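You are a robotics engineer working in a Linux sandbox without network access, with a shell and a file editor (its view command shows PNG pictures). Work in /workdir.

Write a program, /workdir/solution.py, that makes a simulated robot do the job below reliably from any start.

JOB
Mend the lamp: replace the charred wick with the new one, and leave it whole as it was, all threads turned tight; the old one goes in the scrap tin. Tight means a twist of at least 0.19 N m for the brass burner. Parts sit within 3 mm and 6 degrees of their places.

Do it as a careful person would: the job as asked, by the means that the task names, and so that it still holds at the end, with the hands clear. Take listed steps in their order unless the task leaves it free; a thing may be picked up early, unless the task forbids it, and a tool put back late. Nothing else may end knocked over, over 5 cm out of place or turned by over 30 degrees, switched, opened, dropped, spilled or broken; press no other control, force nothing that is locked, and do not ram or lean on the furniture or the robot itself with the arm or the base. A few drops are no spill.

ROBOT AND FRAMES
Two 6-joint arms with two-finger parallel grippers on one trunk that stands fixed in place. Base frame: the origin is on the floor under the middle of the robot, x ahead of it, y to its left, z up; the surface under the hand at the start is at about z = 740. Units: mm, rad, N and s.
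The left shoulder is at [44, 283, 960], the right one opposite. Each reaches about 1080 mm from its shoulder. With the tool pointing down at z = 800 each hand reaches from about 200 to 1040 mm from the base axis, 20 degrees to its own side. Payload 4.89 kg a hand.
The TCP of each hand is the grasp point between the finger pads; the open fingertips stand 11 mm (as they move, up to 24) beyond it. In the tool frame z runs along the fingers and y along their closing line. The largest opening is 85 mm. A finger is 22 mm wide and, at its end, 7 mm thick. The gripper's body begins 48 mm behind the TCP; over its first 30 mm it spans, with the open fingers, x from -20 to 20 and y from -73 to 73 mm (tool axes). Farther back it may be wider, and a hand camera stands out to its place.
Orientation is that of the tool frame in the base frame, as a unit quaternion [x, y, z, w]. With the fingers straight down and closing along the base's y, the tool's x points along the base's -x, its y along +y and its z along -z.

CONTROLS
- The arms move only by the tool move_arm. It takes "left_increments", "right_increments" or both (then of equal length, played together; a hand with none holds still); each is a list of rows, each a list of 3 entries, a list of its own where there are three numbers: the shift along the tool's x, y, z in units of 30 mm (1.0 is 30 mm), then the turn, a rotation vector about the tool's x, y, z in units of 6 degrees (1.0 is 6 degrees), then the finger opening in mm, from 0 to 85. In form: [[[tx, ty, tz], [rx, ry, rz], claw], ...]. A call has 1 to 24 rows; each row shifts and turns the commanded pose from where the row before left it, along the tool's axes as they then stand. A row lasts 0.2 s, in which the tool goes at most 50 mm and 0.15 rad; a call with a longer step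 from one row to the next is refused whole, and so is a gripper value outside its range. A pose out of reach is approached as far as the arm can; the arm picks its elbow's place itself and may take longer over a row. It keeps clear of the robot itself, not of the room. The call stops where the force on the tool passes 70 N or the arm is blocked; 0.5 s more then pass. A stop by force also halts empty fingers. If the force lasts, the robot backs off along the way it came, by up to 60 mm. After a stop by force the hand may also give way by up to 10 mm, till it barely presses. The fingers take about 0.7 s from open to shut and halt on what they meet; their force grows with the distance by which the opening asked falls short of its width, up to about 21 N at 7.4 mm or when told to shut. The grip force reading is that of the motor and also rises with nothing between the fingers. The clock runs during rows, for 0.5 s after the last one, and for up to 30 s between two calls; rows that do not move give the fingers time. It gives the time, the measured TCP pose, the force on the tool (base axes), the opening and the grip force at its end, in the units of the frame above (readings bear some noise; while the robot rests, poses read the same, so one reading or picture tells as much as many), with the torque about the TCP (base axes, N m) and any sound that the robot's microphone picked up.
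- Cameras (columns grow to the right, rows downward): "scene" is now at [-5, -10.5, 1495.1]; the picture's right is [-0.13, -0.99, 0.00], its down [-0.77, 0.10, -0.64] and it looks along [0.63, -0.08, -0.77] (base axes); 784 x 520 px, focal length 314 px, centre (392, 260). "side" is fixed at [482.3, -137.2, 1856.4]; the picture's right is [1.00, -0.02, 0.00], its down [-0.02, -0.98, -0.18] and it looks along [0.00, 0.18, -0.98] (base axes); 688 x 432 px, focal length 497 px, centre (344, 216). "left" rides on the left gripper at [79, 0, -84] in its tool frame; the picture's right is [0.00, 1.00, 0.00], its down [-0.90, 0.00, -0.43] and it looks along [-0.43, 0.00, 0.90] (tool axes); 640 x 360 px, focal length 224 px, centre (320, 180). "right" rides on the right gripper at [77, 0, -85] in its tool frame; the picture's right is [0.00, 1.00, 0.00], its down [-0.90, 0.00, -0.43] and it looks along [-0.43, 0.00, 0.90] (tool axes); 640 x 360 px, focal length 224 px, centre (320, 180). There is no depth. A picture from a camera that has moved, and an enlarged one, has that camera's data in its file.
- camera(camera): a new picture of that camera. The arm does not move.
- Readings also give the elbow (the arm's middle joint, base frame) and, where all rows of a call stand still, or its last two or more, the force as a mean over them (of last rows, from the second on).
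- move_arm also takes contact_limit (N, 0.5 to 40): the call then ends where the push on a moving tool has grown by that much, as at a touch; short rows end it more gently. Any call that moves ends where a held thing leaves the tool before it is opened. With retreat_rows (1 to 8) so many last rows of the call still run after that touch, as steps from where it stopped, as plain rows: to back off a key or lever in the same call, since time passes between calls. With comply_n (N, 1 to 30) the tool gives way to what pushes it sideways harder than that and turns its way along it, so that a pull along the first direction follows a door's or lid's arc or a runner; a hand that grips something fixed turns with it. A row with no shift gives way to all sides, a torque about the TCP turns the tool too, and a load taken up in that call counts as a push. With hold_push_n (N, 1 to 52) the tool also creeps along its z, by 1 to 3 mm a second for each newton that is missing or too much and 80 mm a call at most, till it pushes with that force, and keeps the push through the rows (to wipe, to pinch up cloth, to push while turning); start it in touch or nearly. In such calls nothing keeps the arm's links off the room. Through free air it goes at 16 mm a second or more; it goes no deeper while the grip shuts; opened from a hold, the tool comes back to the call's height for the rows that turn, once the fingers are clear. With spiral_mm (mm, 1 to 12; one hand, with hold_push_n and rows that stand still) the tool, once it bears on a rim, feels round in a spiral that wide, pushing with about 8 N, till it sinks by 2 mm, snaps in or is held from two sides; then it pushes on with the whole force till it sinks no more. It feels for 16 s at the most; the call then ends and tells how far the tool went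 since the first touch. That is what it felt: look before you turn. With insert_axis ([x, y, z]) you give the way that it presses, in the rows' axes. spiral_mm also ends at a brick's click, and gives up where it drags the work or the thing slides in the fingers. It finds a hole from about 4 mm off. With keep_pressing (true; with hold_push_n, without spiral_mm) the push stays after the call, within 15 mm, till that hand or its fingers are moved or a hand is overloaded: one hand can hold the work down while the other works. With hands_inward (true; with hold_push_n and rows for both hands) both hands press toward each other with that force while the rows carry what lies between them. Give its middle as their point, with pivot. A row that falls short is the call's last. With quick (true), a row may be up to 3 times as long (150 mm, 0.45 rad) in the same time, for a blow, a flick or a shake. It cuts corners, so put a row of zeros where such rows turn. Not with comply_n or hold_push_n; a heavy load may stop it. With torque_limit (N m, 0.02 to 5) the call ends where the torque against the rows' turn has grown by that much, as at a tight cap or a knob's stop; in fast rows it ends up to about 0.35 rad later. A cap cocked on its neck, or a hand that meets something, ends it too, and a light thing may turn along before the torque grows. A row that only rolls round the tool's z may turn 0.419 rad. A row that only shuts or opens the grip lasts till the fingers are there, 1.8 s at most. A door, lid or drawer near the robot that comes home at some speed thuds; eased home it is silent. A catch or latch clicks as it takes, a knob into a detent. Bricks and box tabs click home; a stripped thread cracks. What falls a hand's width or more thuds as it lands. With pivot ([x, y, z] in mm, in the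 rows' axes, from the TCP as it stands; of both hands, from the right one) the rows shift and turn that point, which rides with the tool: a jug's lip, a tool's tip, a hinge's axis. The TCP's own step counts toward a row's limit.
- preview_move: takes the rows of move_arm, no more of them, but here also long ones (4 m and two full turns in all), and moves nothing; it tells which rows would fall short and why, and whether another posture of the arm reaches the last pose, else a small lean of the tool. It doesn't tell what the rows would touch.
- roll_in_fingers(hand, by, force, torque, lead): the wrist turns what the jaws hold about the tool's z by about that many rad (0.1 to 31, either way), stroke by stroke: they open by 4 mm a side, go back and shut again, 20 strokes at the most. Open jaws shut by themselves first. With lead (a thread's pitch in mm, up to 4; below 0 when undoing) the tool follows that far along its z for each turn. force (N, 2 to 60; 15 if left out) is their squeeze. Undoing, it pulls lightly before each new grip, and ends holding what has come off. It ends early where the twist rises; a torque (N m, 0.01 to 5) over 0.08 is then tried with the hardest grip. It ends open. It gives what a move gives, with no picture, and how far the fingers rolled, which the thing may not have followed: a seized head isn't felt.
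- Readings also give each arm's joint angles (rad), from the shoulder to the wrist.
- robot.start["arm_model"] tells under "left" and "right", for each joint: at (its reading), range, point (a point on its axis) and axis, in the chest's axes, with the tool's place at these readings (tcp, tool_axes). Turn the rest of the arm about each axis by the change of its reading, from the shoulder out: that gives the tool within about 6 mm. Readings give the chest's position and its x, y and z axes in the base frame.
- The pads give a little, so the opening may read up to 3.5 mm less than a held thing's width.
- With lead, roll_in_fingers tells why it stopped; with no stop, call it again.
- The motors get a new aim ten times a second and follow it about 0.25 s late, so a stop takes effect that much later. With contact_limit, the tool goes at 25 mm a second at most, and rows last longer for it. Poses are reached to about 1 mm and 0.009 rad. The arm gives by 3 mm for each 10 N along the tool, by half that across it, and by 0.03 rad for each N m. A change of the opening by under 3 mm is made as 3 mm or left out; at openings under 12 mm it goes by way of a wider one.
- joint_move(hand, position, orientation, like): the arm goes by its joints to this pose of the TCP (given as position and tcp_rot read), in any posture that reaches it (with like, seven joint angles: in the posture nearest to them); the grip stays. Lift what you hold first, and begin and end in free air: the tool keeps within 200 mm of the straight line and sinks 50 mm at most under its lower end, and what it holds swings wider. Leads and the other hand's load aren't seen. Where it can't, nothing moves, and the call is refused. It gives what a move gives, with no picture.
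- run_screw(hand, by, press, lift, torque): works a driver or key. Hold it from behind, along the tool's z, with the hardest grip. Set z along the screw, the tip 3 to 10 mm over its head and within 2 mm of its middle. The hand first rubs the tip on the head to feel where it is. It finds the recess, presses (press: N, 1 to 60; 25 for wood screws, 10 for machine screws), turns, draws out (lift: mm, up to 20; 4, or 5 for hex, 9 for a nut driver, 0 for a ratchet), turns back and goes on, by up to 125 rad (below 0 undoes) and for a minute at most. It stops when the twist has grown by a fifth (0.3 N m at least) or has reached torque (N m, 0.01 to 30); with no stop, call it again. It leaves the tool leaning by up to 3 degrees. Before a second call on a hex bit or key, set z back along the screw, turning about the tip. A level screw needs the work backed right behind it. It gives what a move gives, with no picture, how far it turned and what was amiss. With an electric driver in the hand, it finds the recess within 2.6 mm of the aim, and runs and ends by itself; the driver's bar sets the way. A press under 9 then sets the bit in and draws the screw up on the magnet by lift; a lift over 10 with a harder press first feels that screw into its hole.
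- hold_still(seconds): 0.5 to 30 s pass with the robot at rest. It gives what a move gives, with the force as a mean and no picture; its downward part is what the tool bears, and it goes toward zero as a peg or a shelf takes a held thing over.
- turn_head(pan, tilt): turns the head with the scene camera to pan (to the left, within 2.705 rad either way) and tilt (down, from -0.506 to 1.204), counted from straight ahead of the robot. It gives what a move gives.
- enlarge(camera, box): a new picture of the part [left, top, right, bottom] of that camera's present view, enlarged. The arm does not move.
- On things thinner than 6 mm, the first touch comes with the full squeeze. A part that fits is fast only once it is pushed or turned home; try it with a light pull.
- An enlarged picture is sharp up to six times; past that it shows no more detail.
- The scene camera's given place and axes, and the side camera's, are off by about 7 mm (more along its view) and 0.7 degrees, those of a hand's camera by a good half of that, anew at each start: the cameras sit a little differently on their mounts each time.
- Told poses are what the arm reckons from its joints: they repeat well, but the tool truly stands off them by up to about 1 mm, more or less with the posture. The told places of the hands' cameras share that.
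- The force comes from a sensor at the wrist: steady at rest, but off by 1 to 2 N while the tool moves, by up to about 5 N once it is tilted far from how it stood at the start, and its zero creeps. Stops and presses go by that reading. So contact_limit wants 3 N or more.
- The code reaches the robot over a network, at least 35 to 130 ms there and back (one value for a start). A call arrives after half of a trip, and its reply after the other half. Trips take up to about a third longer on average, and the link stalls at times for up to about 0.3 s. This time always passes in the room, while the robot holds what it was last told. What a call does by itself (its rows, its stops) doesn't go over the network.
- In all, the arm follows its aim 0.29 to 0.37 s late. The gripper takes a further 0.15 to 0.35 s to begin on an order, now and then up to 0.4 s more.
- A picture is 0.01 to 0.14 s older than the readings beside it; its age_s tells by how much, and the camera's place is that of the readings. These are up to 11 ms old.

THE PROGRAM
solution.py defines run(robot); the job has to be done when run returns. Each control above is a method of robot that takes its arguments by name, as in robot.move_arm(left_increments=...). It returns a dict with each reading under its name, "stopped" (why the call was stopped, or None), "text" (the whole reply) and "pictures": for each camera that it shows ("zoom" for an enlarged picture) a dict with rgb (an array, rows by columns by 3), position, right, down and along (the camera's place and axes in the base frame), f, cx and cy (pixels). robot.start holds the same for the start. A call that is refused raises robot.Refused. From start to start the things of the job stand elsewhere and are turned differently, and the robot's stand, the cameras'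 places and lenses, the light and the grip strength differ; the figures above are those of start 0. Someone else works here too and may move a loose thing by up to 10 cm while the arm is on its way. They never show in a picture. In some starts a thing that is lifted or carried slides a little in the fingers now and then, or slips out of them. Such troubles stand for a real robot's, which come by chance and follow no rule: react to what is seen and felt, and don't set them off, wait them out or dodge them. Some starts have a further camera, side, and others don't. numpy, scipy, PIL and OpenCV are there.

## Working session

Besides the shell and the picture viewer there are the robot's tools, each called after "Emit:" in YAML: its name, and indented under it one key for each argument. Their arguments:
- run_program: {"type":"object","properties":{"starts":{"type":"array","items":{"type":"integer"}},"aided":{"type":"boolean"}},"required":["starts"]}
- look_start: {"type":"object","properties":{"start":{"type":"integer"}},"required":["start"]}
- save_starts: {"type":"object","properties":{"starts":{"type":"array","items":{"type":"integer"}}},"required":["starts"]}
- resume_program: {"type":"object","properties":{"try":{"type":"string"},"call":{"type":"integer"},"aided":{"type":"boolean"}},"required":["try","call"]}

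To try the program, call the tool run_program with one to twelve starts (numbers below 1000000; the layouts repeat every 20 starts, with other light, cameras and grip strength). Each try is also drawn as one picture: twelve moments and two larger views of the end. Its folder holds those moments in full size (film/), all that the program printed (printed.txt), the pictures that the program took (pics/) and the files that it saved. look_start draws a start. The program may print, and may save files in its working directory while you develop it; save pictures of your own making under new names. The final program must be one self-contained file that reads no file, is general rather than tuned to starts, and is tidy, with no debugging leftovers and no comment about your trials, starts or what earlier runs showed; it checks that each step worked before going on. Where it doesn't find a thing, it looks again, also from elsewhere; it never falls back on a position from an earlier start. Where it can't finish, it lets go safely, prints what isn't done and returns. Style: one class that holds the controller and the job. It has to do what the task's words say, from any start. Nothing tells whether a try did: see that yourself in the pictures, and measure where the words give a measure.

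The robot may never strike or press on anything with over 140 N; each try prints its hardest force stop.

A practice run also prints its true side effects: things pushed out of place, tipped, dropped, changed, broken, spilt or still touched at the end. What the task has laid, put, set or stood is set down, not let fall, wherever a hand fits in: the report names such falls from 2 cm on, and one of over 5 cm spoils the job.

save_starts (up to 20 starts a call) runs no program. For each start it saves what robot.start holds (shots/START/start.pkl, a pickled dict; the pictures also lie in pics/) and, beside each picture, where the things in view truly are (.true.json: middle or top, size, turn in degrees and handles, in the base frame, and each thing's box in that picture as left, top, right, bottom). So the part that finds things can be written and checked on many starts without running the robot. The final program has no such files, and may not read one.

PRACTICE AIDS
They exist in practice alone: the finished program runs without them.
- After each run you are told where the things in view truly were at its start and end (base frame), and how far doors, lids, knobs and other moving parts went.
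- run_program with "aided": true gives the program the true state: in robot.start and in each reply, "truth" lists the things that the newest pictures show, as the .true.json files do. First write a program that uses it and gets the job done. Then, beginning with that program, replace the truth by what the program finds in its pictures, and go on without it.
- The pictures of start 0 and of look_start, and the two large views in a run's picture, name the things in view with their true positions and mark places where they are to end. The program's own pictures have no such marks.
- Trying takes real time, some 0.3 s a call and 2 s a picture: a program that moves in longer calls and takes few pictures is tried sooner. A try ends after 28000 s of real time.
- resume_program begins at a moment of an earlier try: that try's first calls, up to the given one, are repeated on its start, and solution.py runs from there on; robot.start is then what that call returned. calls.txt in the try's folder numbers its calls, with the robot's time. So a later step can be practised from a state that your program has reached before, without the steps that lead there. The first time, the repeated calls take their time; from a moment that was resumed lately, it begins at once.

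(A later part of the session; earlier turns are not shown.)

```bash
cd /workdir && python3 -c "
import pickle,json,glob
for i in range(20):
    s=pickle.load(open(f'shots/{i}/start.pkl','rb'))
    th={}
    for f in glob.glob(f'shots/{i}/pics/*.true.json'):
        for t in json.load(open(f))['things']:
            if 'centre' in t: th[(t['name'],tuple(t['centre']))]=t
    print('---',i,list(s['pictures']),s['left_position'],s['right_position'],s['chest position'],s.get('head pan, tilt'), s['left_tcp_rot'], s['pictures']['scene']['position'])
    oth=[]
    for k,t in sorted(th.items()):
        if any(w in t['name'] for w in ['burner','chimney','shade','font','wick','tin']): print('   ',t['name'],t['centre'],t['size'],t['yaw'],t['foot_top_z'])
        else: oth.append(t['name']+str([int(c) for c in t['centre'][:2]]))
    print('    ',' '.join(oth))
"; python3 -c "
import pickle
print(pickle.load(open('/workdir/shots/1/start.pkl','rb'))['text'])"
```

```text
--- 0 ['scene', 'right', 'left', 'side'] [581.6, 223.0, 1125.7] [631.5, -306.2, 1068.6] [0.1, -0.0, 960.1] [-0.129, 0.881] [0.0, 1.0, 0.0, 0.0] [  -5.   -10.5 1495.1]
    brass burner [538.0, -63.0, 842.0] [131.0, 131.0, 49.0] -9.0 [818.0, 867.0]
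    glass chimney [538.0, -63.0, 896.0] [60.0, 60.0, 130.0] -9.0 [831.0, 961.0]
    milk glass shade [538.0, -63.0, 890.0] [120.0, 120.0, 105.0] -9.0 [838.0, 943.0]
    oil lamp font [538.0, -63.0, 797.0] [112.0, 112.0, 115.0] -9.0 [740.0, 855.0]
    scrap tin [676.0, -242.0, 751.0] [130.0, 100.0, 22.0] -119.0 [740.0, 762.0]
    wick [459.0, 134.0, 755.0] [26.0, 26.0, 30.0] -170.0 [740.0, 770.0]
     brass stem[495, -530] lamp leaflet[874, 209] ruby bead[495, -597] scrolled arm[633, -641] scrolled arm[633, -599] scrolled arm[633, -557] slotted rail[627, -620] tree leaflet[876, -219]
--- 1 ['scene', 'right', 'left', 'side'] [532.0, 425.8, 1095.2] [475.1, 1.2, 1144.0] [0.0, -0.0, 960.0] None [0.0, 1.0, 0.0, 0.0] [ 377.3 1198.3 1568.9]
    brass burner [754.0, 270.0, 842.0] [131.0, 131.0, 49.0] -81.0 [818.0, 867.0]
    glass chimney [754.0, 270.0, 896.0] [60.0, 60.0, 130.0] -81.0 [831.0, 961.0]
    milk glass shade [754.0, 270.0, 890.0] [120.0, 120.0, 105.0] -81.0 [838.0, 943.0]
    oil lamp font [754.0, 270.0, 797.0] [112.0, 112.0, 115.0] -81.0 [740.0, 855.0]
    wick [866.0, 409.0, 755.0] [26.0, 26.0, 30.0] 35.0 [740.0, 770.0]
     
--- 2 ['scene', 'right', 'left', 'side'] [554.2, 265.1, 1113.1] [531.6, -177.1, 1152.7] [-0.1, -0.1, 960.1] [-0.028, 0.831] [0.0, 1.0, 0.0, 0.0] [-1.4000e+00 -2.4000e+00  1.4993e+03]
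    brass burner [685.0, 79.0, 842.0] [131.0, 131.0, 49.0] -36.0 [818.0, 867.0]
    glass chimney [685.0, 79.0, 896.0] [60.0, 60.0, 130.0] -36.0 [831.0, 961.0]
    milk glass shade [685.0, 79.0, 890.0] [120.0, 120.0, 105.0] -36.0 [838.0, 943.0]
    oil lamp font [685.0, 79.0, 797.0] [112.0, 112.0, 115.0] -36.0 [740.0, 855.0]
    wick [484.0, 110.0, 755.0] [26.0, 26.0, 30.0] 130.0 [740.0, 770.0]
     lamp leaflet[718, 377]
--- 3 ['scene', 'right', 'left', 'side'] [572.8, 519.6, 1089.6] [549.5, -112.0, 1114.1] [-0.1, 0.2, 960.1] None [-0.002, 1.0, 0.0, 0.0] [1170.7  207.5 1652.5]
    brass burner [659.0, 200.0, 842.0] [131.0, 131.0, 49.0] -103.0 [818.0, 867.0]
    glass chimney [659.0, 200.0, 896.0] [60.0, 60.0, 130.0] -103.0 [831.0, 961.0]
    milk glass shade [659.0, 200.0, 890.0] [120.0, 120.0, 105.0] -103.0 [838.0, 943.0]
    oil lamp font [659.0, 200.0, 797.0] [112.0, 112.0, 115.0] -103.0 [740.0, 855.0]
    scrap tin [630.0, -193.0, 751.0] [130.0, 100.0, 22.0] -77.0 [740.0, 762.0]
    wick [619.0, 341.0, 755.0] [26.0, 26.0, 30.0] -64.0 [740.0, 770.0]
     
--- 4 ['scene', 'right', 'left', 'side'] [571.0, 254.5, 1147.0] [523.8, -198.4, 1120.9] [-0.1, -0.0, 960.2] [0.103, 0.747] [-0.003, 1.0, 0.0, -0.001] [   2.5    9.2 1506.6]
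    brass burner [804.0, 82.0, 842.0] [131.0, 131.0, 49.0] -45.0 [818.0, 867.0]
    glass chimney [804.0, 82.0, 896.0] [60.0, 60.0, 130.0] -45.0 [831.0, 961.0]
    milk glass shade [804.0, 82.0, 890.0] [120.0, 120.0, 105.0] -45.0 [838.0, 943.0]
    oil lamp font [804.0, 82.0, 797.0] [112.0, 112.0, 115.0] -45.0 [740.0, 855.0]
    scrap tin [729.0, -89.0, 751.0] [130.0, 100.0, 22.0] 13.0 [740.0, 762.0]
    wick [601.0, -14.0, 755.0] [26.0, 26.0, 30.0] -121.0 [740.0, 770.0]
     
--- 5 ['scene', 'right', 'left', 'side'] [527.0, 482.3, 1157.3] [474.4, 2.4, 1153.0] [0.1, 0.1, 960.0] [0.063, 0.81] [0.001, 1.0, 0.0, 0.0] [-4.0000e-01  5.4000e+00  1.5011e+03]
    brass burner [655.0, 243.0, 842.0] [131.0, 131.0, 49.0] -135.0 [818.0, 867.0]
    glass chimney [655.0, 243.0, 896.0] [60.0, 60.0, 130.0] -135.0 [831.0, 961.0]
    milk glass shade [655.0, 243.0, 890.0] [120.0, 120.0, 105.0] -135.0 [838.0, 943.0]
    oil lamp font [655.0, 243.0, 797.0] [112.0, 112.0, 115.0] -135.0 [740.0, 855.0]
    wick [739.0, 355.0, 755.0] [26.0, 26.0, 30.0] -106.0 [740.0, 770.0]
     
--- 6 ['scene', 'right', 'left', 'side'] [599.6, 387.0, 1153.8] [526.9, -189.7, 1153.1] [0.1, 0.0, 960.0] None [0.0, 1.0, 0.0, 0.0] [ 963.6 -306.7 1519.8]
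    brass burner [576.0, 54.0, 842.0] [131.0, 131.0, 49.0] -112.0 [818.0, 867.0]
    glass chimney [576.0, 54.0, 896.0] [60.0, 60.0, 130.0] -112.0 [831.0, 961.0]
    milk glass shade [576.0, 54.0, 890.0] [120.0, 120.0, 105.0] -112.0 [838.0, 943.0]
    oil lamp font [576.0, 54.0, 797.0] [112.0, 112.0, 115.0] -112.0 [740.0, 855.0]
    scrap tin [550.0, -133.0, 751.0] [130.0, 100.0, 22.0] -39.0 [740.0, 762.0]
    wick [685.0, 230.0, 755.0] [26.0, 26.0, 30.0] -82.0 [740.0, 770.0]
     
--- 7 ['scene', 'right', 'left', 'side'] [505.0, 245.4, 1134.8] [621.9, -288.7, 1094.5] [0.1, -0.1, 959.9] [0.307, 0.571] [0.0, 1.0, -0.001, 0.0] [   5.6   29.  1523. ]
    brass burner [828.0, 86.0, 842.0] [131.0, 131.0, 49.0] -40.0 [818.0, 867.0]
    glass chimney [828.0, 86.0, 896.0] [60.0, 60.0, 130.0] -40.0 [831.0, 961.0]
    milk glass shade [828.0, 86.0, 890.0] [120.0, 120.0, 105.0] -40.0 [838.0, 943.0]
    oil lamp font [828.0, 86.0, 797.0] [112.0, 112.0, 115.0] -40.0 [740.0, 855.0]
    wick [656.0, -28.0, 755.0] [26.0, 26.0, 30.0] 109.0 [740.0, 770.0]
     
--- 8 ['scene', 'right', 'left', 'side'] [629.1, 337.9, 1095.0] [547.9, -119.0, 1078.0] [-0.1, -0.0, 960.0] [0.028, 0.808] [0.0, 1.0, -0.001, 0.0] [-1.0000e-01  2.3000e+00  1.5013e+03]
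    brass burner [617.0, 83.0, 842.0] [131.0, 131.0, 49.0] -78.0 [818.0, 867.0]
    glass chimney [617.0, 83.0, 896.0] [60.0, 60.0, 130.0] -78.0 [831.0, 961.0]
    milk glass shade [617.0, 83.0, 890.0] [120.0, 120.0, 105.0] -78.0 [838.0, 943.0]
    oil lamp font [617.0, 83.0, 797.0] [112.0, 112.0, 115.0] -78.0 [740.0, 855.0]
    scrap tin [632.0, -183.0, 751.0] [130.0, 100.0, 22.0] -61.0 [740.0, 762.0]
    wick [671.0, 252.0, 755.0] [26.0, 26.0, 30.0] -3.0 [740.0, 770.0]
     brass stem[545, -430] lamp leaflet[924, 309]
--- 9 ['scene', 'right', 'left', 'side'] [572.1, 456.8, 1136.9] [559.4, -33.1, 1084.2] [-0.0, -0.1, 960.1] [0.187, 0.768] [0.0, 1.0, 0.0, 0.0] [4.0000e-01 1.6200e+01 1.5047e+03]
    brass burner [764.0, 244.0, 842.0] [131.0, 131.0, 49.0] -69.0 [818.0, 867.0]
    glass chimney [764.0, 244.0, 896.0] [60.0, 60.0, 130.0] -69.0 [831.0, 961.0]
    milk glass shade [764.0, 244.0, 890.0] [120.0, 120.0, 105.0] -69.0 [838.0, 943.0]
    oil lamp font [764.0, 244.0, 797.0] [112.0, 112.0, 115.0] -69.0 [740.0, 855.0]
    scrap tin [686.0, -160.0, 751.0] [130.0, 100.0, 22.0] -57.0 [740.0, 762.0]
    wick [628.0, 380.0, 755.0] [26.0, 26.0, 30.0] 3.0 [740.0, 770.0]
     
--- 10 ['scene', 'right', 'left', 'side'] [495.8, 261.7, 1085.0] [547.8, -117.9, 1130.5] [0.1, 0.1, 959.8] [0.171, 0.607] [0.0, 1.0, 0.0, 0.0] [   7.5   16.1 1519.5]
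    brass burner [715.0, 189.0, 842.0] [131.0, 131.0, 49.0] -70.0 [818.0, 867.0]
    glass chimney [715.0, 189.0, 896.0] [60.0, 60.0, 130.0] -70.0 [831.0, 961.0]
    milk glass shade [715.0, 189.0, 890.0] [120.0, 120.0, 105.0] -70.0 [838.0, 943.0]
    oil lamp font [715.0, 189.0, 797.0] [112.0, 112.0, 115.0] -70.0 [740.0, 855.0]
    scrap tin [753.0, -177.0, 751.0] [130.0, 100.0, 22.0] -81.0 [740.0, 762.0]
    wick [689.0, 61.0, 755.0] [26.0, 26.0, 30.0] -179.0 [740.0, 770.0]
     
--- 11 ['scene', 'right', 'left', 'side'] [540.1, 255.1, 1073.3] [526.1, -192.7, 1087.2] [0.1, 0.0, 960.1] None [0.0, 1.0, 0.0, 0.0] [ 272.7  701.8 1415.8]
    brass burner [644.0, 59.0, 842.0] [131.0, 131.0, 49.0] -127.0 [818.0, 867.0]
    glass chimney [644.0, 59.0, 896.0] [60.0, 60.0, 130.0] -127.0 [831.0, 961.0]
    milk glass shade [644.0, 59.0, 890.0] [120.0, 120.0, 105.0] -127.0 [838.0, 943.0]
    oil lamp font [644.0, 59.0, 797.0] [112.0, 112.0, 115.0] -127.0 [740.0, 855.0]
    scrap tin [626.0, -322.0, 751.0] [130.0, 100.0, 22.0] -102.0 [740.0, 762.0]
    wick [651.0, 282.0, 755.0] [26.0, 26.0, 30.0] -124.0 [740.0, 770.0]
     
--- 12 ['scene', 'right', 'left', 'side'] [527.1, 400.0, 1154.2] [534.1, -170.4, 1105.8] [0.1, 0.0, 960.0] [0.052, 0.737] [0.0, 1.0, 0.0, 0.0] [   3.4    4.6 1507.5]
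    brass burner [752.0, 157.0, 842.0] [131.0, 131.0, 49.0] -105.0 [818.0, 867.0]
    glass chimney [752.0, 157.0, 896.0] [60.0, 60.0, 130.0] -105.0 [831.0, 961.0]
    milk glass shade [752.0, 157.0, 890.0] [120.0, 120.0, 105.0] -105.0 [838.0, 943.0]
    oil lamp font [752.0, 157.0, 797.0] [112.0, 112.0, 115.0] -105.0 [740.0, 855.0]
    scrap tin [752.0, -188.0, 751.0] [130.0, 100.0, 22.0] -66.0 [740.0, 762.0]
    wick [670.0, 278.0, 755.0] [26.0, 26.0, 30.0] 105.0 [740.0, 770.0]
     brass stem[645, -430]
--- 13 ['scene', 'right', 'left', 'side'] [508.9, 235.0, 1161.9] [532.3, -175.4, 1061.4] [-0.1, 0.1, 959.9] None [0.0, 1.0, 0.0, 0.0] [  59.3  857.8 1604.7]
    brass burner [718.0, 61.0, 842.0] [131.0, 131.0, 49.0] -77.0 [818.0, 867.0]
    glass chimney [718.0, 61.0, 896.0] [60.0, 60.0, 130.0] -77.0 [831.0, 961.0]
    milk glass shade [718.0, 61.0, 890.0] [120.0, 120.0, 105.0] -77.0 [838.0, 943.0]
    oil lamp font [718.0, 61.0, 797.0] [112.0, 112.0, 115.0] -77.0 [740.0, 855.0]
    scrap tin [816.0, -299.0, 751.0] [130.0, 100.0, 22.0] -77.0 [740.0, 762.0]
    wick [779.0, -126.0, 755.0] [26.0, 26.0, 30.0] -150.0 [740.0, 770.0]
     
--- 14 ['scene', 'right', 'left', 'side'] [563.5, 471.0, 1100.9] [473.5, -34.3, 1111.3] [0.1, 0.0, 960.1] None [0.0, 1.0, 0.0, 0.0] [ 920.7 -480.9 1491.9]
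    brass burner [625.0, 197.0, 842.0] [131.0, 131.0, 49.0] -90.0 [818.0, 867.0]
    glass chimney [625.0, 197.0, 896.0] [60.0, 60.0, 130.0] -90.0 [831.0, 961.0]
    milk glass shade [625.0, 197.0, 890.0] [120.0, 120.0, 105.0] -90.0 [838.0, 943.0]
    oil lamp font [625.0, 197.0, 797.0] [112.0, 112.0, 115.0] -90.0 [740.0, 855.0]
    wick [718.0, 273.0, 755.0] [26.0, 26.0, 30.0] 143.0 [740.0, 770.0]
     
--- 15 ['scene', 'right', 'left', 'side'] [592.9, 426.0, 1080.1] [535.4, -165.3, 1061.1] [-0.0, -0.1, 959.9] [0.094, 0.684] [0.0, 1.0, 0.0, 0.0] [   5.5    8.6 1512.3]
    brass burner [761.0, 141.0, 842.0] [131.0, 131.0, 49.0] -74.0 [818.0, 867.0]
    glass chimney [761.0, 141.0, 896.0] [60.0, 60.0, 130.0] -74.0 [831.0, 961.0]
    milk glass shade [761.0, 141.0, 890.0] [120.0, 120.0, 105.0] -74.0 [838.0, 943.0]
    oil lamp font [761.0, 141.0, 797.0] [112.0, 112.0, 115.0] -74.0 [740.0, 855.0]
    scrap tin [679.0, -197.0, 751.0] [130.0, 100.0, 22.0] -116.0 [740.0, 762.0]
    wick [642.0, 265.0, 755.0] [26.0, 26.0, 30.0] -102.0 [740.0, 770.0]
     brass stem[595, -380] ruby bead[595, -447] scrolled arm[733, -449] scrolled arm[733, -407]
--- 16 ['scene', 'right', 'left', 'side'] [579.6, 207.3, 1137.2] [665.5, -354.7, 1060.9] [0.1, 0.0, 960.0] [0.045, 0.75] [0.0, 1.0, -0.002, 0.001] [   2.7    3.9 1506.3]
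    brass burner [765.0, -78.0, 842.0] [131.0, 131.0, 49.0] -39.0 [818.0, 867.0]
    glass chimney [765.0, -78.0, 896.0] [60.0, 60.0, 130.0] -39.0 [831.0, 961.0]
    milk glass shade [765.0, -78.0, 890.0] [120.0, 120.0, 105.0] -39.0 [838.0, 943.0]
    oil lamp font [765.0, -78.0, 797.0] [112.0, 112.0, 115.0] -39.0 [740.0, 855.0]
    scrap tin [711.0, -249.0, 751.0] [130.0, 100.0, 22.0] -85.0 [740.0, 762.0]
    wick [708.0, 194.0, 755.0] [26.0, 26.0, 30.0] -130.0 [740.0, 770.0]
     brass stem[645, -530] ruby bead[645, -597] scrolled arm[783, -683] scrolled arm[783, -641] scrolled arm[783, -599] scrolled arm[783, -557] slotted rail[777, -620]
--- 17 ['scene', 'right', 'left', 'side'] [584.2, 459.2, 1115.1] [556.4, -69.1, 1084.6] [0.1, -0.2, 959.9] [0.093, 0.689] [0.0, 1.0, 0.0, 0.0] [   9.2    8.8 1508.6]
    brass burner [797.0, 239.0, 842.0] [131.0, 131.0, 49.0] -79.0 [818.0, 867.0]
    glass chimney [797.0, 239.0, 896.0] [60.0, 60.0, 130.0] -79.0 [831.0, 961.0]
    milk glass shade [797.0, 239.0, 890.0] [120.0, 120.0, 105.0] -79.0 [838.0, 943.0]
    oil lamp font [797.0, 239.0, 797.0] [112.0, 112.0, 115.0] -79.0 [740.0, 855.0]
    scrap tin [807.0, -150.0, 751.0] [130.0, 100.0, 22.0] -102.0 [740.0, 762.0]
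    wick [720.0, 344.0, 755.0] [26.0, 26.0, 30.0] -41.0 [740.0, 770.0]
     
--- 18 ['scene', 'right', 'left', 'side'] [555.4, 339.6, 1076.3] [586.3, -196.6, 1082.6] [0.1, -0.1, 959.9] None [0.0, 1.0, 0.0, 0.0] [  29.9  214.9 1643.3]
    brass burner [575.0, 106.0, 842.0] [131.0, 131.0, 49.0] -14.0 [818.0, 867.0]
    glass chimney [575.0, 106.0, 896.0] [60.0, 60.0, 130.0] -14.0 [831.0, 961.0]
    milk glass shade [575.0, 106.0, 890.0] [120.0, 120.0, 105.0] -14.0 [838.0, 943.0]
    oil lamp font [575.0, 106.0, 797.0] [112.0, 112.0, 115.0] -14.0 [740.0, 855.0]
    scrap tin [759.0, -154.0, 751.0] [130.0, 100.0, 22.0] -6.0 [740.0, 762.0]
    wick [390.0, 113.0, 755.0] [26.0, 26.0, 30.0] 31.0 [740.0, 770.0]
     lamp leaflet[718, 377]
--- 19 ['scene', 'right', 'left', 'side'] [527.7, 190.9, 1076.2] [648.3, -391.2, 1069.5] [0.1, 0.1, 959.9] [-0.058, 0.745] [-0.001, 1.0, 0.0, 0.001] [   2.9   -5.2 1506.7]
    brass burner [705.0, -60.0, 842.0] [131.0, 131.0, 49.0] -107.0 [818.0, 867.0]
    glass chimney [705.0, -60.0, 896.0] [60.0, 60.0, 130.0] -107.0 [831.0, 961.0]
    milk glass shade [705.0, -60.0, 890.0] [120.0, 120.0, 105.0] -107.0 [838.0, 943.0]
    oil lamp font [705.0, -60.0, 797.0] [112.0, 112.0, 115.0] -107.0 [740.0, 855.0]
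    scrap tin [657.0, -275.0, 751.0] [130.0, 100.0, 22.0] -84.0 [740.0, 762.0]
    wick [624.0, 234.0, 755.0] [26.0, 26.0, 30.0] -95.0 [740.0, 770.0]
     brass hub[595, -635] brass stem[595, -480] ruby bead[595, -547] scrolled arm[733, -633] scrolled arm[733, -591] scrolled arm[733, -549] scrolled arm[733, -507] slotted rail[727, -570]
time: 0.0
left_position: [532.0, 425.8, 1095.2]
left_tcp_rot: [0.0, 1.0, 0.0, 0.0]
left_ft_force: [0.0, 0.0, 0.0]
left_ft_torque: [0.0, 0.0, 0.0]
left_gripper_width: 85.2
left_grip_force: 0.1
left_joint angles: [-0.3, -0.086, 0.0, 1.775, 1.689, 1.571, -0.298]
left_elbow: [27.1, 402.9, 1382.9]
right_position: [475.1, 1.2, 1144.0]
right_tcp_rot: [0.0, 1.0, 0.0, 0.0]
right_ft_force: [0.0, 0.0, 0.0]
right_ft_torque: [0.0, 0.0, 0.0]
right_gripper_width: 85.2
right_grip_force: 0.0
right_joint angles: [0.564, 0.199, 0.0, 1.349, 1.548, 1.571, 0.565]
right_elbow: [127.0, -369.0, 1377.0]
chest position: [0.0, -0.0, 960.0]
chest axes: [[1.0, 0.0, 0.0], [0.0, 1.0, 0.0], [0.0, 0.0, 1.0]]
```

```bash
cd /workdir && mkdir -p tmp && cat > tmp/mont.py <<'EOF'
import sys, cv2, numpy as np
def mont(files, cols, out, w=640, labels=None):
    ims=[]
    for k,f in enumerate(files):
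        im=cv2.imread(f) if isinstance(f,str) else f
        h=int(im.shape[0]*w/im.shape[1]); im=cv2.resize(im,(w,h),interpolation=cv2.INTER_AREA if w<im.shape[1] else cv2.INTER_CUBIC)
        cv2.putText(im,(labels[k] if labels else (f if isinstance(f,str) else str(k)))[-40:],(3,14),cv2.FONT_HERSHEY_SIMPLEX,0.45,(0,255,255),1)
        ims.append(im)
    H=max(i.shape[0] for i in ims)
    ims=[np.pad(i,((0,H-i.shape[0]),(0,0),(0,0))) for i in ims]
    while len(ims)%cols: ims.append(np.zeros_like(ims[0]))
    cv2.imwrite(out,np.vstack([np.hstack(ims[i:i+cols]) for i in range(0,len(ims),cols)]))
if __name__=='__main__':
    mont(sys.argv[4:],int(sys.argv[2]),sys.argv[1],int(sys.argv[3]))
EOF
python3 tmp/mont.py tmp/a.png 3 660 shots/{1,2,3,4,5,6,7,8,9}/pics/000_scene.png; python3 tmp/mont.py tmp/b.png 3 660 shots/{10,11,12,13,14,15,16,17,18,19}/pics/000_scene.png
```

```text
(no output)
```

View /workdir/tmp/a.png

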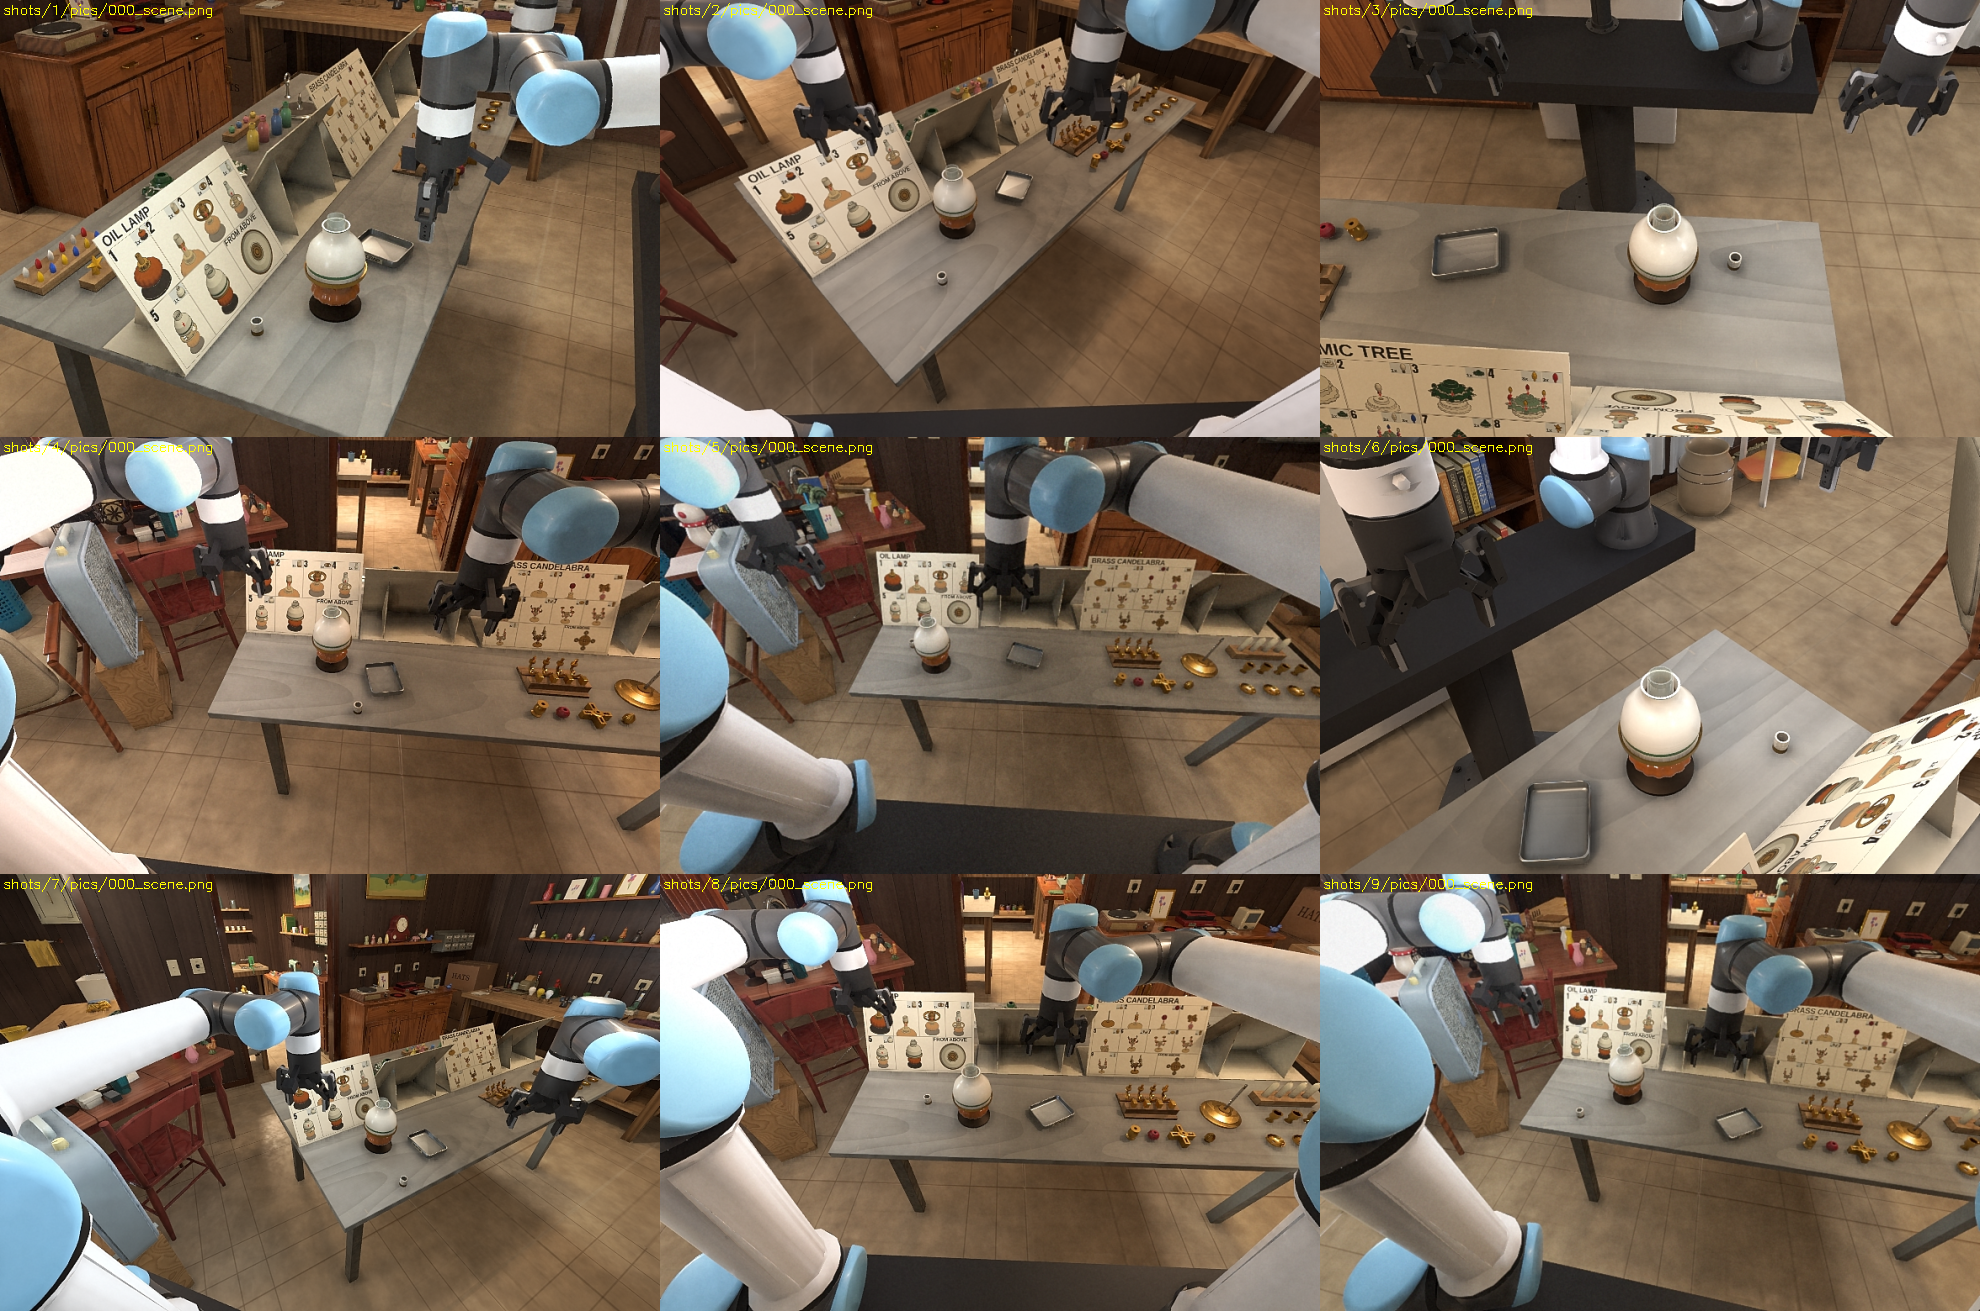

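View /workdir/tmp/b.png

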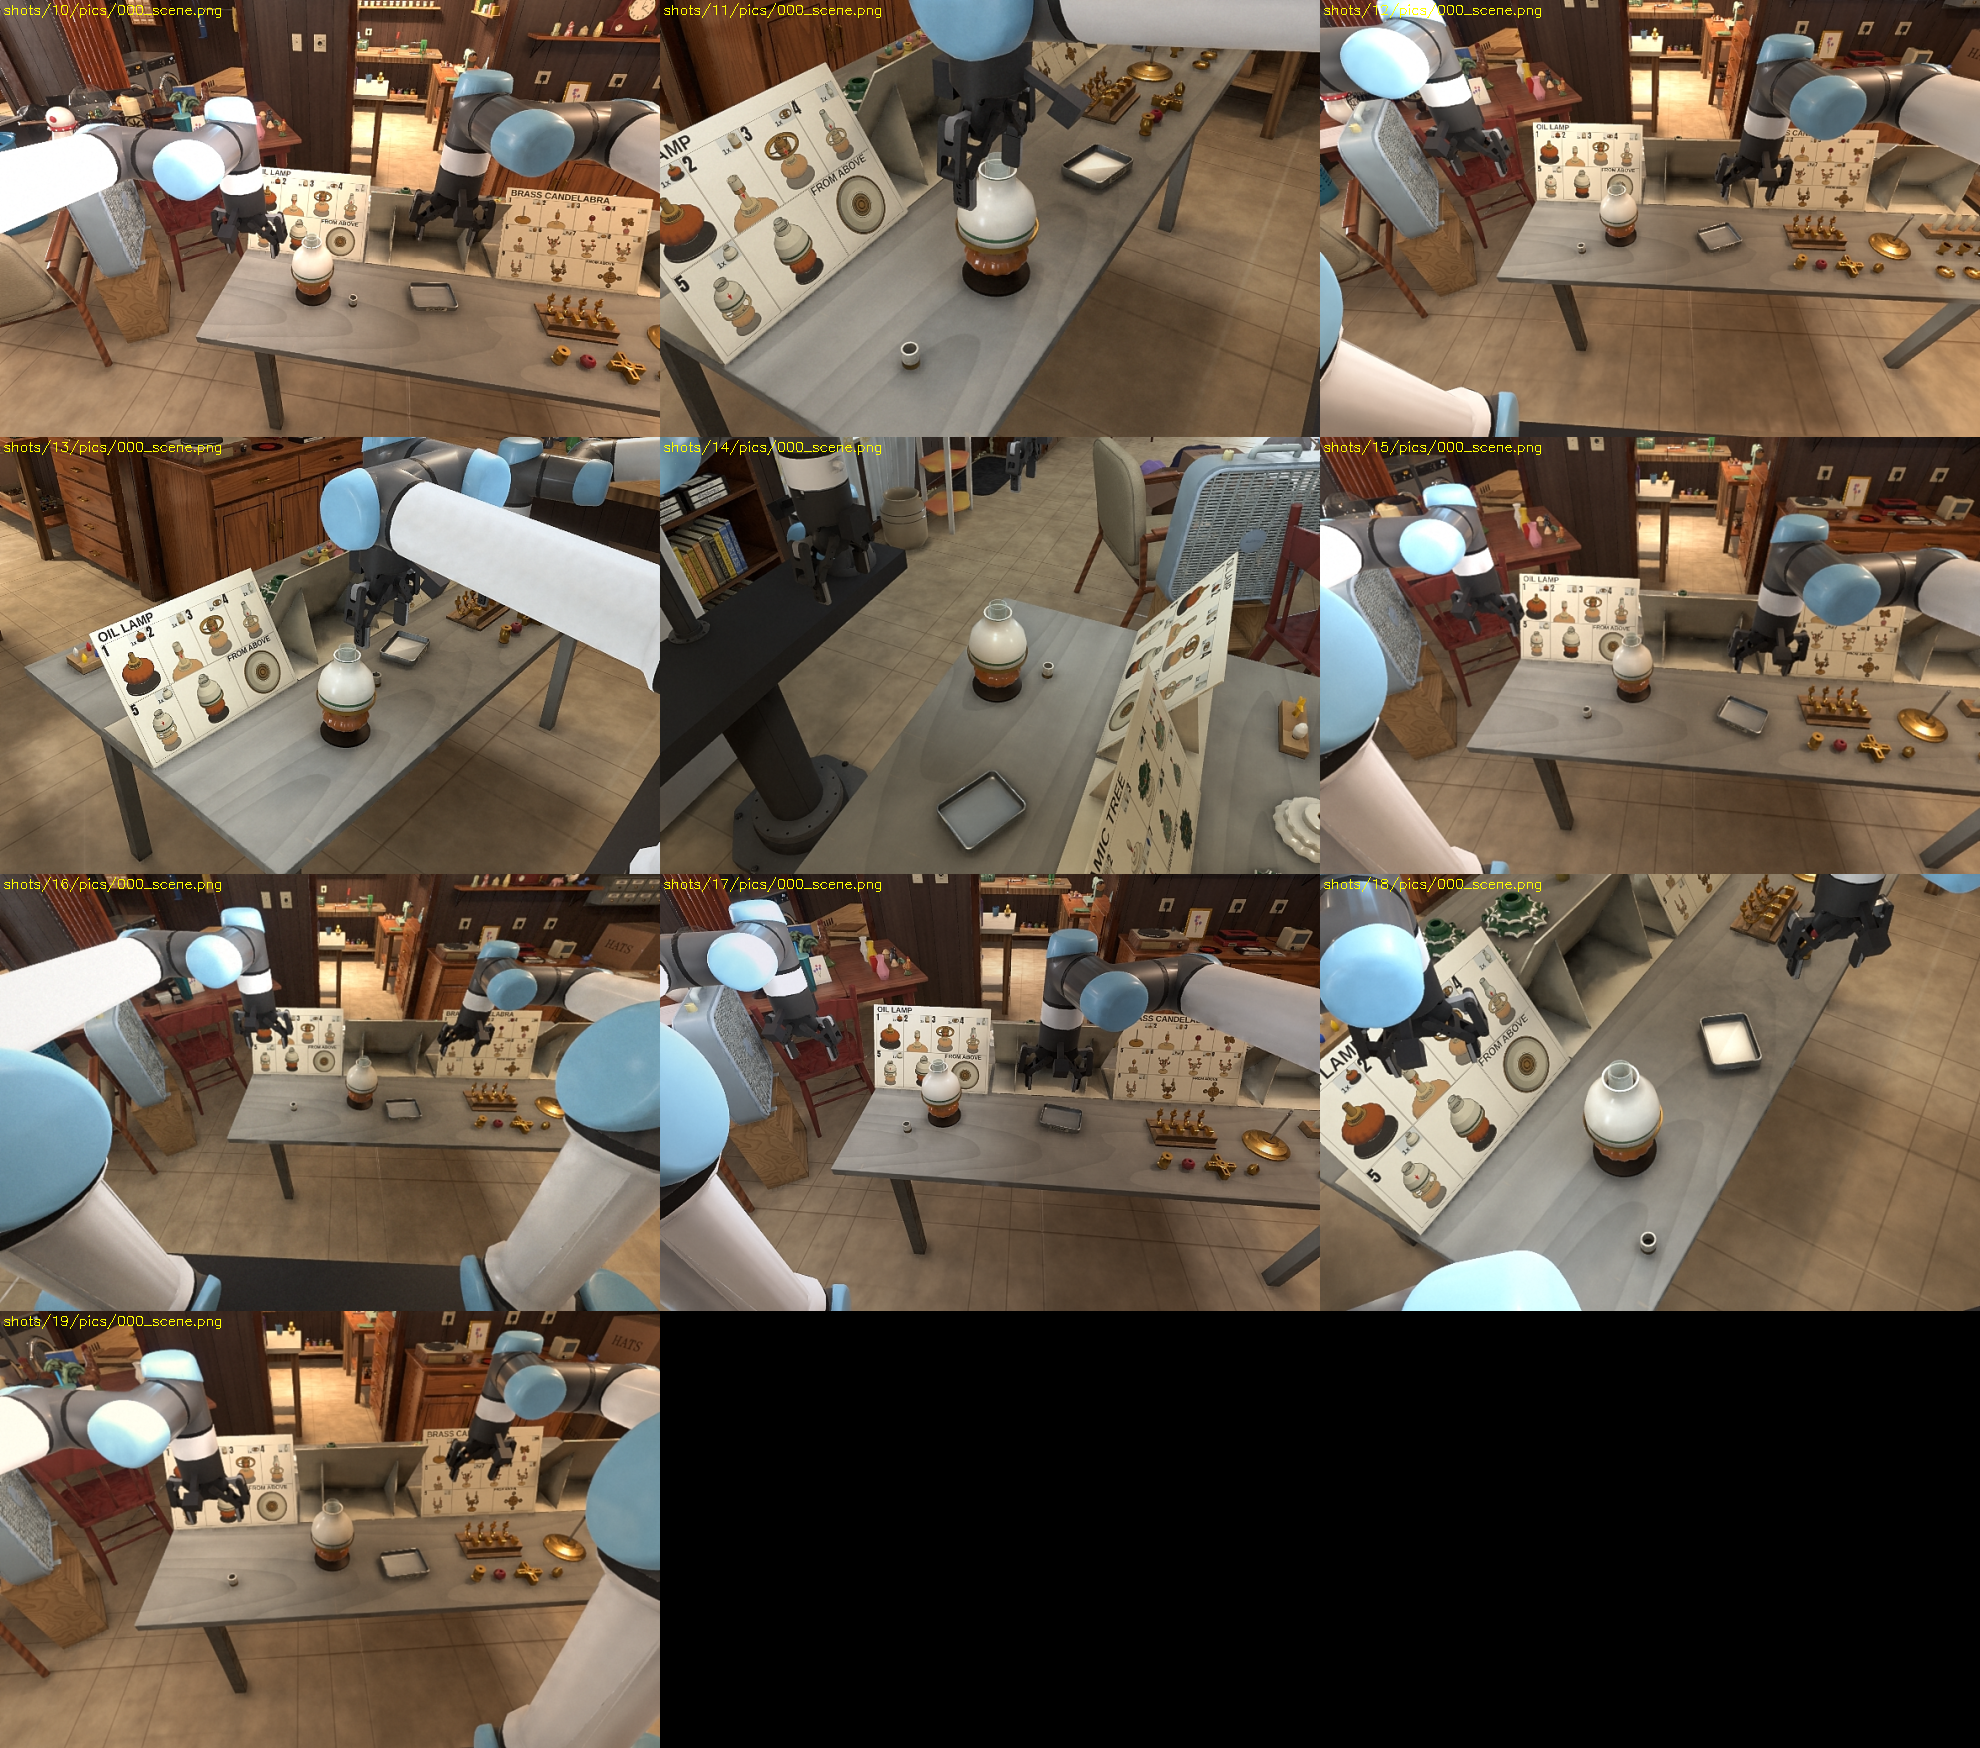

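```bash
cd /workdir && cat > tmp/base.py <<'EOF'
import numpy as np, cv2, os, pickle
from scipy.spatial.transform import Rotation as Rot
def down(yaw=0.0, pitch=0.0):
    """tool pointing down; yaw about base z; pitch tilts about the tool's y"""
    return Rot.from_euler('z', yaw).as_matrix() @ np.diag([-1.,1.,-1.]) @ Rot.from_euler('y', pitch).as_matrix()
class B:
    def __init__(s, robot):
        s.r=robot; s.last=robot.start; s.claw={'left':85.,'right':85.}; s.n=0
    def pose(s,h):
        return np.array(s.last[h+'_position'],float), Rot.from_quat(s.last[h+'_tcp_rot']).as_matrix()
    def note(s,res,tag=''):
        if 'left_position' in res: s.last=res
        return res
    def show(s,h,tag=''):
        l=s.last
        print(tag,'t',l['time'],h,l[h+'_position'],l[h+'_tcp_rot'],'F',l[h+'_ft_force'],'T',l[h+'_ft_torque'],'w',l[h+'_gripper_width'],'g',l[h+'_grip_force'],'stop',l['stopped'])
    def rows(s,h,p,R,step=40.,ang=0.13,claw=None):
        p0,R0=s.pose(h)
        if R is None: R=R0
        rv=Rot.from_matrix(R0.T@R).as_rotvec(); d=np.array(p,float)-p0
        n=max(1,int(np.ceil(max(np.linalg.norm(d)/step,np.linalg.norm(rv)/ang))))
        out=[];Rc=R0
        for i in range(n):
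            out.append([list(Rc.T@d/n/30),list(np.degrees(rv/n)/6),s.claw[h] if claw is None else claw])
            Rc=Rc@Rot.from_rotvec(rv/n).as_matrix()
        return out
    def go(s,h,p,R=None,step=40.,ang=0.13,claw=None,**kw):
        if claw is not None: s.claw[h]=claw
        rows=s.rows(h,p,R,step,ang)
        for i in range(0,len(rows),24):
            res=s.note(s.r.move_arm(**{h+'_increments':rows[i:i+24]},**kw))
            if res['stopped']: break
        return res
    def grip(s,h,w):
        s.claw[h]=w
        return s.note(s.r.move_arm(**{h+'_increments':[[[0,0,0],[0,0,0],w]]}))
    def save(s,pic,name):
        cv2.imwrite(name+'.png',pic['rgb'][:,:,::-1])
        pickle.dump(pic,open(name+'.pkl','wb'))
    def cam(s,c,name):
        res=s.r.camera(camera=c); pic=res['pictures'][c]; s.save(pic,name); return pic
    def zoom(s,c,box,name):
        res=s.r.enlarge(camera=c,box=[int(b) for b in box]); pic=res['pictures']['zoom']; s.save(pic,name); return pic
def proj(pic,P):
    d=np.asarray(P,float)-pic['position']; z=d@pic['along']
    return np.stack([pic['cx']+pic['f']*(d@pic['right'])/z, pic['cy']+pic['f']*(d@pic['down'])/z],-1)
EOF
cat tmp/base.py > solution.py; cat >> solution.py <<'EOF'
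def run(robot):
    b=B(robot)
    print(os.getcwd(), os.listdir('.'))
    res=robot.enlarge(camera='scene',box=[0,60,320,440]); print(res['text']); print({k:(v if k!='rgb' else v.shape) for k,v in res['pictures']['zoom'].items()}); print(list(res))
    b.save(res['pictures']['zoom'],'leaf')
    b.zoom('scene',[0,130,130,320],'leaf1')
    b.zoom('scene',[100,80,240,280],'leaf2')
    b.zoom('scene',[30,270,220,420],'leaf3')
    b.zoom('scene',[270,395,325,450],'wick')
    p,R=b.pose('left')
    res=b.go('left',p+[-150,50,0]); print(res['text']); print(list(res), list(res['pictures']))
    b.zoom('scene',[330,170,470,370],'lamp')
    res=robot.camera(camera='left'); print(res['text']); print(list(res))
    res=robot.hold_still(seconds=0.5); print(res['text'])
    res=robot.preview_move(left_increments=[[[-30,0,0],[0,0,0],85]]); print(res['text']); print(res)
EOF
```

```text
(no output)
```

Emit:
run_program:
  starts: [11]
  aided: true

```text
start 11: the program ran to its end; ended at 4 s after 10 calls; force stops 0; side effects: none; picture: runs/002_start11/film.png
truly, at the start (base frame, mm): oil lamp font middle [644.0, 59.0, 797.0], turned -127.0 degrees; wick middle [651.0, 282.0, 755.0], turned -124.0 degrees; glass chimney middle [644.0, 59.0, 896.0], turned -127.0 degrees; milk glass shade middle [644.0, 59.0, 890.0], turned -127.0 degrees; brass burner middle [644.0, 59.0, 842.0], turned -127.0 degrees; scrap tin top [626.0, -322.0, 744.0], turned -102.0 degrees; scrap tin middle [626.0, -322.0, 751.0], turned -102.0 degrees
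truly, at the end (base frame, mm): oil lamp font middle [644.0, 59.0, 797.0], turned -127.0 degrees; wick middle [651.0, 282.0, 755.0], turned -124.0 degrees; glass chimney middle [644.0, 59.0, 896.0], turned -127.0 degrees; milk glass shade middle [644.0, 59.0, 890.0], turned -127.0 degrees; brass burner middle [644.0, 59.0, 842.0], turned -127.0 degrees; scrap tin top [626.0, -322.0, 744.0], turned -102.0 degrees; scrap tin middle [626.0, -322.0, 751.0], turned -102.0 degrees
ght_grip_force', 'right_joint angles', 'right_elbow', "left joints allow a turn about the tool's z of", 'chest position', 'chest axes', 'truth', 'pictures'] []
taken
['stopped', 'text', 'taken', 'truth', 'pictures']
time: 4.0
left_position: [390.1, 304.9, 1072.8]
left_tcp_rot: [0.0, 1.0, 0.0, 0.0]
left_ft_force: [0.2, 0.0, 0.4]
left_mean force: [-0.09, -0.07, 0.26]
left_ft_torque: [0.01, 0.02, -0.01]
left_gripper_width: 85.1
left_grip_force: 0.1
left_joint angles: [-0.059, -0.405, 0.0, 2.068, 1.663, 1.571, -0.058]
left_elbow: [-107.0, 403.1, 1350.9]
right_position: [526.1, -192.5, 1087.2]
right_tcp_rot: [0.0, 1.0, 0.0, 0.0]
right_ft_force: [-0.5, -0.5, 0.0]
right_mean force: [-0.5, -0.49, 0.1]
right_ft_torque: [0.07, -0.09, 0.0]
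right_gripper_width: 85.1
right_grip_force: 0.0
right_joint angles: [0.192, 0.03, 0.0, 1.684, 1.714, 1.571, 0.192]
right_elbow: [70.9, -410.9, 1385.0]
chest position: [0.1, 0.0, 960.1]
chest axes: [[1.0, 0.0, 0.0], [0.0, 1.0, 0.0], [0.0, 0.0, 1.0]]
left hand would fall short: row 1 (row 1: joint 3 at its end (1 is at the shoulder); short by 391.0 mm and 0.0 rad; no clear posture reaches the last pose from here)
{'stopped': None, 'text': 'left hand would fall short: row 1 (row 1: joint 3 at its end (1 is at the shoulder); short by 391.0 mm and 0.0 rad; no clear posture reaches the last pose from here)', 'left hand would fall short': 'row 1 (row 1: joint 3 at its end (1 is at the shoulder); short by 391.0 mm and 0.0 rad; no clear posture reaches the last pose from here)', 'truth': [{'name': 'oil lamp font', 'centre': [644.0, 59.0, 797.0], 'size': [112.0, 112.0, 115.0], 'yaw': -127.0, 'tilt': 0, 'foot_top_z': [740.0, 855.0]}, {'name': 'wick', 'centre': [651.0, 282.0, 755.0], 'size': [26.0, 26.0, 30.0], 'yaw': -124.0, 'tilt': 0, 'foot_top_z': [740.0, 770.0]}, {'name': 'glass chimney', 'centre': [644.0, 59.0, 896.0], 'size': [60.0, 60.0, 130.0], 'yaw': -127.0, 'tilt': 0, 'foot_top_z': [831.0, 961.0]}, {'name': 'milk glass shade', 'centre': [644.0, 59.0, 890.0], 'size': [120.0, 120.0, 105.0], 'yaw': -127.0, 'tilt': 0, 'foot_top_z': [838.0, 943.0]}, {'name': 'brass burner', 'centre': [644.0, 59.0, 842.0], 'size': [131.0, 131.0, 49.0], 'yaw': -127.0, 'tilt': 0, 'foot_top_z': [818.0, 867.0]}, {'name': 'scrap tin', 'top': [626.0, -322.0, 744.0], 'size': [120.0, 90.0], 'yaw': -102.0}, {'name': 'scrap tin', 'centre': [626.0, -322.0, 751.0], 'size': [130.0, 100.0, 22.0], 'yaw': -102.0, 'tilt': 0, 'foot_top_z': [740.0, 762.0]}], 'pictures': {}}
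```

```bash
cd /workdir && ls -R runs | head -60; cat runs/002_start11/calls.txt; head -70 runs/002_start11/printed.txt | cut -c1-700
```

```text
runs:
002_start11

runs/002_start11:
calls.txt
film
film.png
lamp.pkl
lamp.png
leaf.pkl
leaf.png
leaf1.pkl
leaf1.png
leaf2.pkl
leaf2.png
leaf3.pkl
leaf3.png
pics
printed.txt
solution.py
wick.pkl
wick.png

runs/002_start11/film:
00_0s.png
01_0s.png
02_0s.png
03_0s.png
04_0s.png
05_0s.png
06_4s.png
07_4s.png
08_4s.png
09_4s.png
10_4s.png
11_4s.png

runs/002_start11/pics:
000_left.json
000_left.png
000_right.json
000_right.png
000_scene.json
000_scene.png
000_side.json
000_side.png
001_zoom.json
001_zoom.png
002_zoom.json
002_zoom.png
003_zoom.json
003_zoom.png
004_zoom.json
004_zoom.png
005_zoom.json
005_zoom.png
007_zoom.json
007_zoom.png
008_left.json
008_left.png
1 0.1 s enlarge
2 0.2 s enlarge
3 0.3 s enlarge
4 0.4 s enlarge
5 0.5 s enlarge
6 2.8 s move_arm
7 2.9 s enlarge
8 3.0 s camera
9 4.0 s hold_still
10 4.1 s preview_move
/workdir/runs/002_start11 ['.link', 'solution.py', 'printed.txt', 'pics']
1.37 times; it has an f, cx and cy of its own
{'position': array([ 272.7,  701.8, 1415.8]), 'right': array([-0.8573, -0.5147,  0.    ]), 'down': array([-0.3104,  0.517 , -0.7978]), 'along': array([ 0.4106, -0.6839, -0.603 ]), 'f': 976.4, 'cx': 536.4, 'cy': 273.7, 'age_s': 0.042, 'rgb': (520, 784, 3)}
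['stopped', 'text', '1.37 times; it has an f, cx and cy of its own', 'truth', 'pictures']
time: 2.8
left_position: [390.1, 304.9, 1072.8]
left_tcp_rot: [0.0, 1.0, 0.0, 0.0]
left_ft_force: [-0.1, -0.2, 0.2]
left_ft_torque: [0.03, 0.0, -0.01]
left_gripper_width: 85.1
left_grip_force: 0.1
left_joint angles: [-0.059, -0.405, 0.0, 2.068, 1.663, 1.571, -0.058]
left_elbow: [-107.0, 403.1, 1350.9]
right_position: [526.1, -192.5, 1087.2]
right_tcp_rot: [0.0, 1.0, 0.0, 0.0]
right_ft_force: [-0.5, -0.5, 0.1]
right_ft_torque: [0.07, -0.09, 0.0]
right_gripper_width: 85.1
right_grip_force: 0.0
right_joint angles: [0.192, 0.03, 0.0, 1.684, 1.714, 1.571, 0.192]
right_elbow: [70.9, -410.9, 1385.0]
left joints allow a turn about the tool's z of: [2.967, -2.967]
chest position: [0.1, 0.0, 960.1]
chest axes: [[1.0, 0.0, 0.0], [0.0, 1.0, 0.0], [0.0, 0.0, 1.0]]
['stopped', 'text', 'time', 'left_position', 'left_tcp_rot', 'left_ft_force', 'left_ft_torque', 'left_gripper_width', 'left_grip_force', 'left_joint angles', 'left_elbow', 'right_position', 'right_tcp_rot', 'right_ft_force', 'right_ft_torque', 'right_gripper_width', 'right_grip_force', 'right_joint angles', 'right_elbow', "left joints allow a turn about the tool's z of", 'chest position', 'chest axes', 'truth', 'pictures'] []
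taken
['stopped', 'text', 'taken', 'truth', 'pictures']
time: 4.0
left_position: [390.1, 304.9, 1072.8]
left_tcp_rot: [0.0, 1.0, 0.0, 0.0]
left_ft_force: [0.2, 0.0, 0.4]
left_mean force: [-0.09, -0.07, 0.26]
left_ft_torque: [0.01, 0.02, -0.01]
left_gripper_width: 85.1
left_grip_force: 0.1
left_joint angles: [-0.059, -0.405, 0.0, 2.068, 1.663, 1.571, -0.058]
left_elbow: [-107.0, 403.1, 1350.9]
right_position: [526.1, -192.5, 1087.2]
right_tcp_rot: [0.0, 1.0, 0.0, 0.0]
right_ft_force: [-0.5, -0.5, 0.0]
right_mean force: [-0.5, -0.49, 0.1]
right_ft_torque: [0.07, -0.09, 0.0]
right_gripper_width: 85.1
right_grip_force: 0.0
right_joint angles: [0.192, 0.03, 0.0, 1.684, 1.714, 1.571, 0.192]
right_elbow: [70.9, -410.9, 1385.0]
chest position: [0.1, 0.0, 960.1]
chest axes: [[1.0, 0.0, 0.0], [0.0, 1.0, 0.0], [0.0, 0.0, 1.0]]
left hand would fall short: row 1 (row 1: joint 3 at its end (1 is at the shoulder); short by 391.0 mm and 0.0 rad; no clear posture reaches the last pose from here)
{'stopped': None, 'text': 'left hand would fall short: row 1 (row 1: joint 3 at its end (1 is at the shoulder); short by 391.0 mm and 0.0 rad; no clear posture reaches the last pose from here)', 'left hand would fall short': 'row 1 (row 1: joint 3 at its end (1 is at the shoulder); short by 391.0 mm and 0.0 rad; no clear posture reaches the last pose from here)', 'truth': [{'name': 'oil lamp font', 'centre': [644.0, 59.0, 797.0], 'size': [112.0, 112.0, 115.0], 'yaw': -127.0, 'tilt': 0, 'foot_top_z': [740.0, 855.0]}, {'name': 'wick', 'centre': [651.0, 282.0, 755.0], 'size': [26.0, 26.0, 30.0], 'yaw': -124.0, 'tilt': 0, 'foot_top_z': [740.0, 770.0]}, {'name': 'glass chimney', 'centre': [644.0,
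```

```bash
cd /workdir/runs/002_start11 && python3 ../../tmp/mont.py ../../tmp/a.png 2 784 leaf1.png leaf2.png leaf3.png lamp.png wick.png pics/008_left.png
```

```text
(no output)
```

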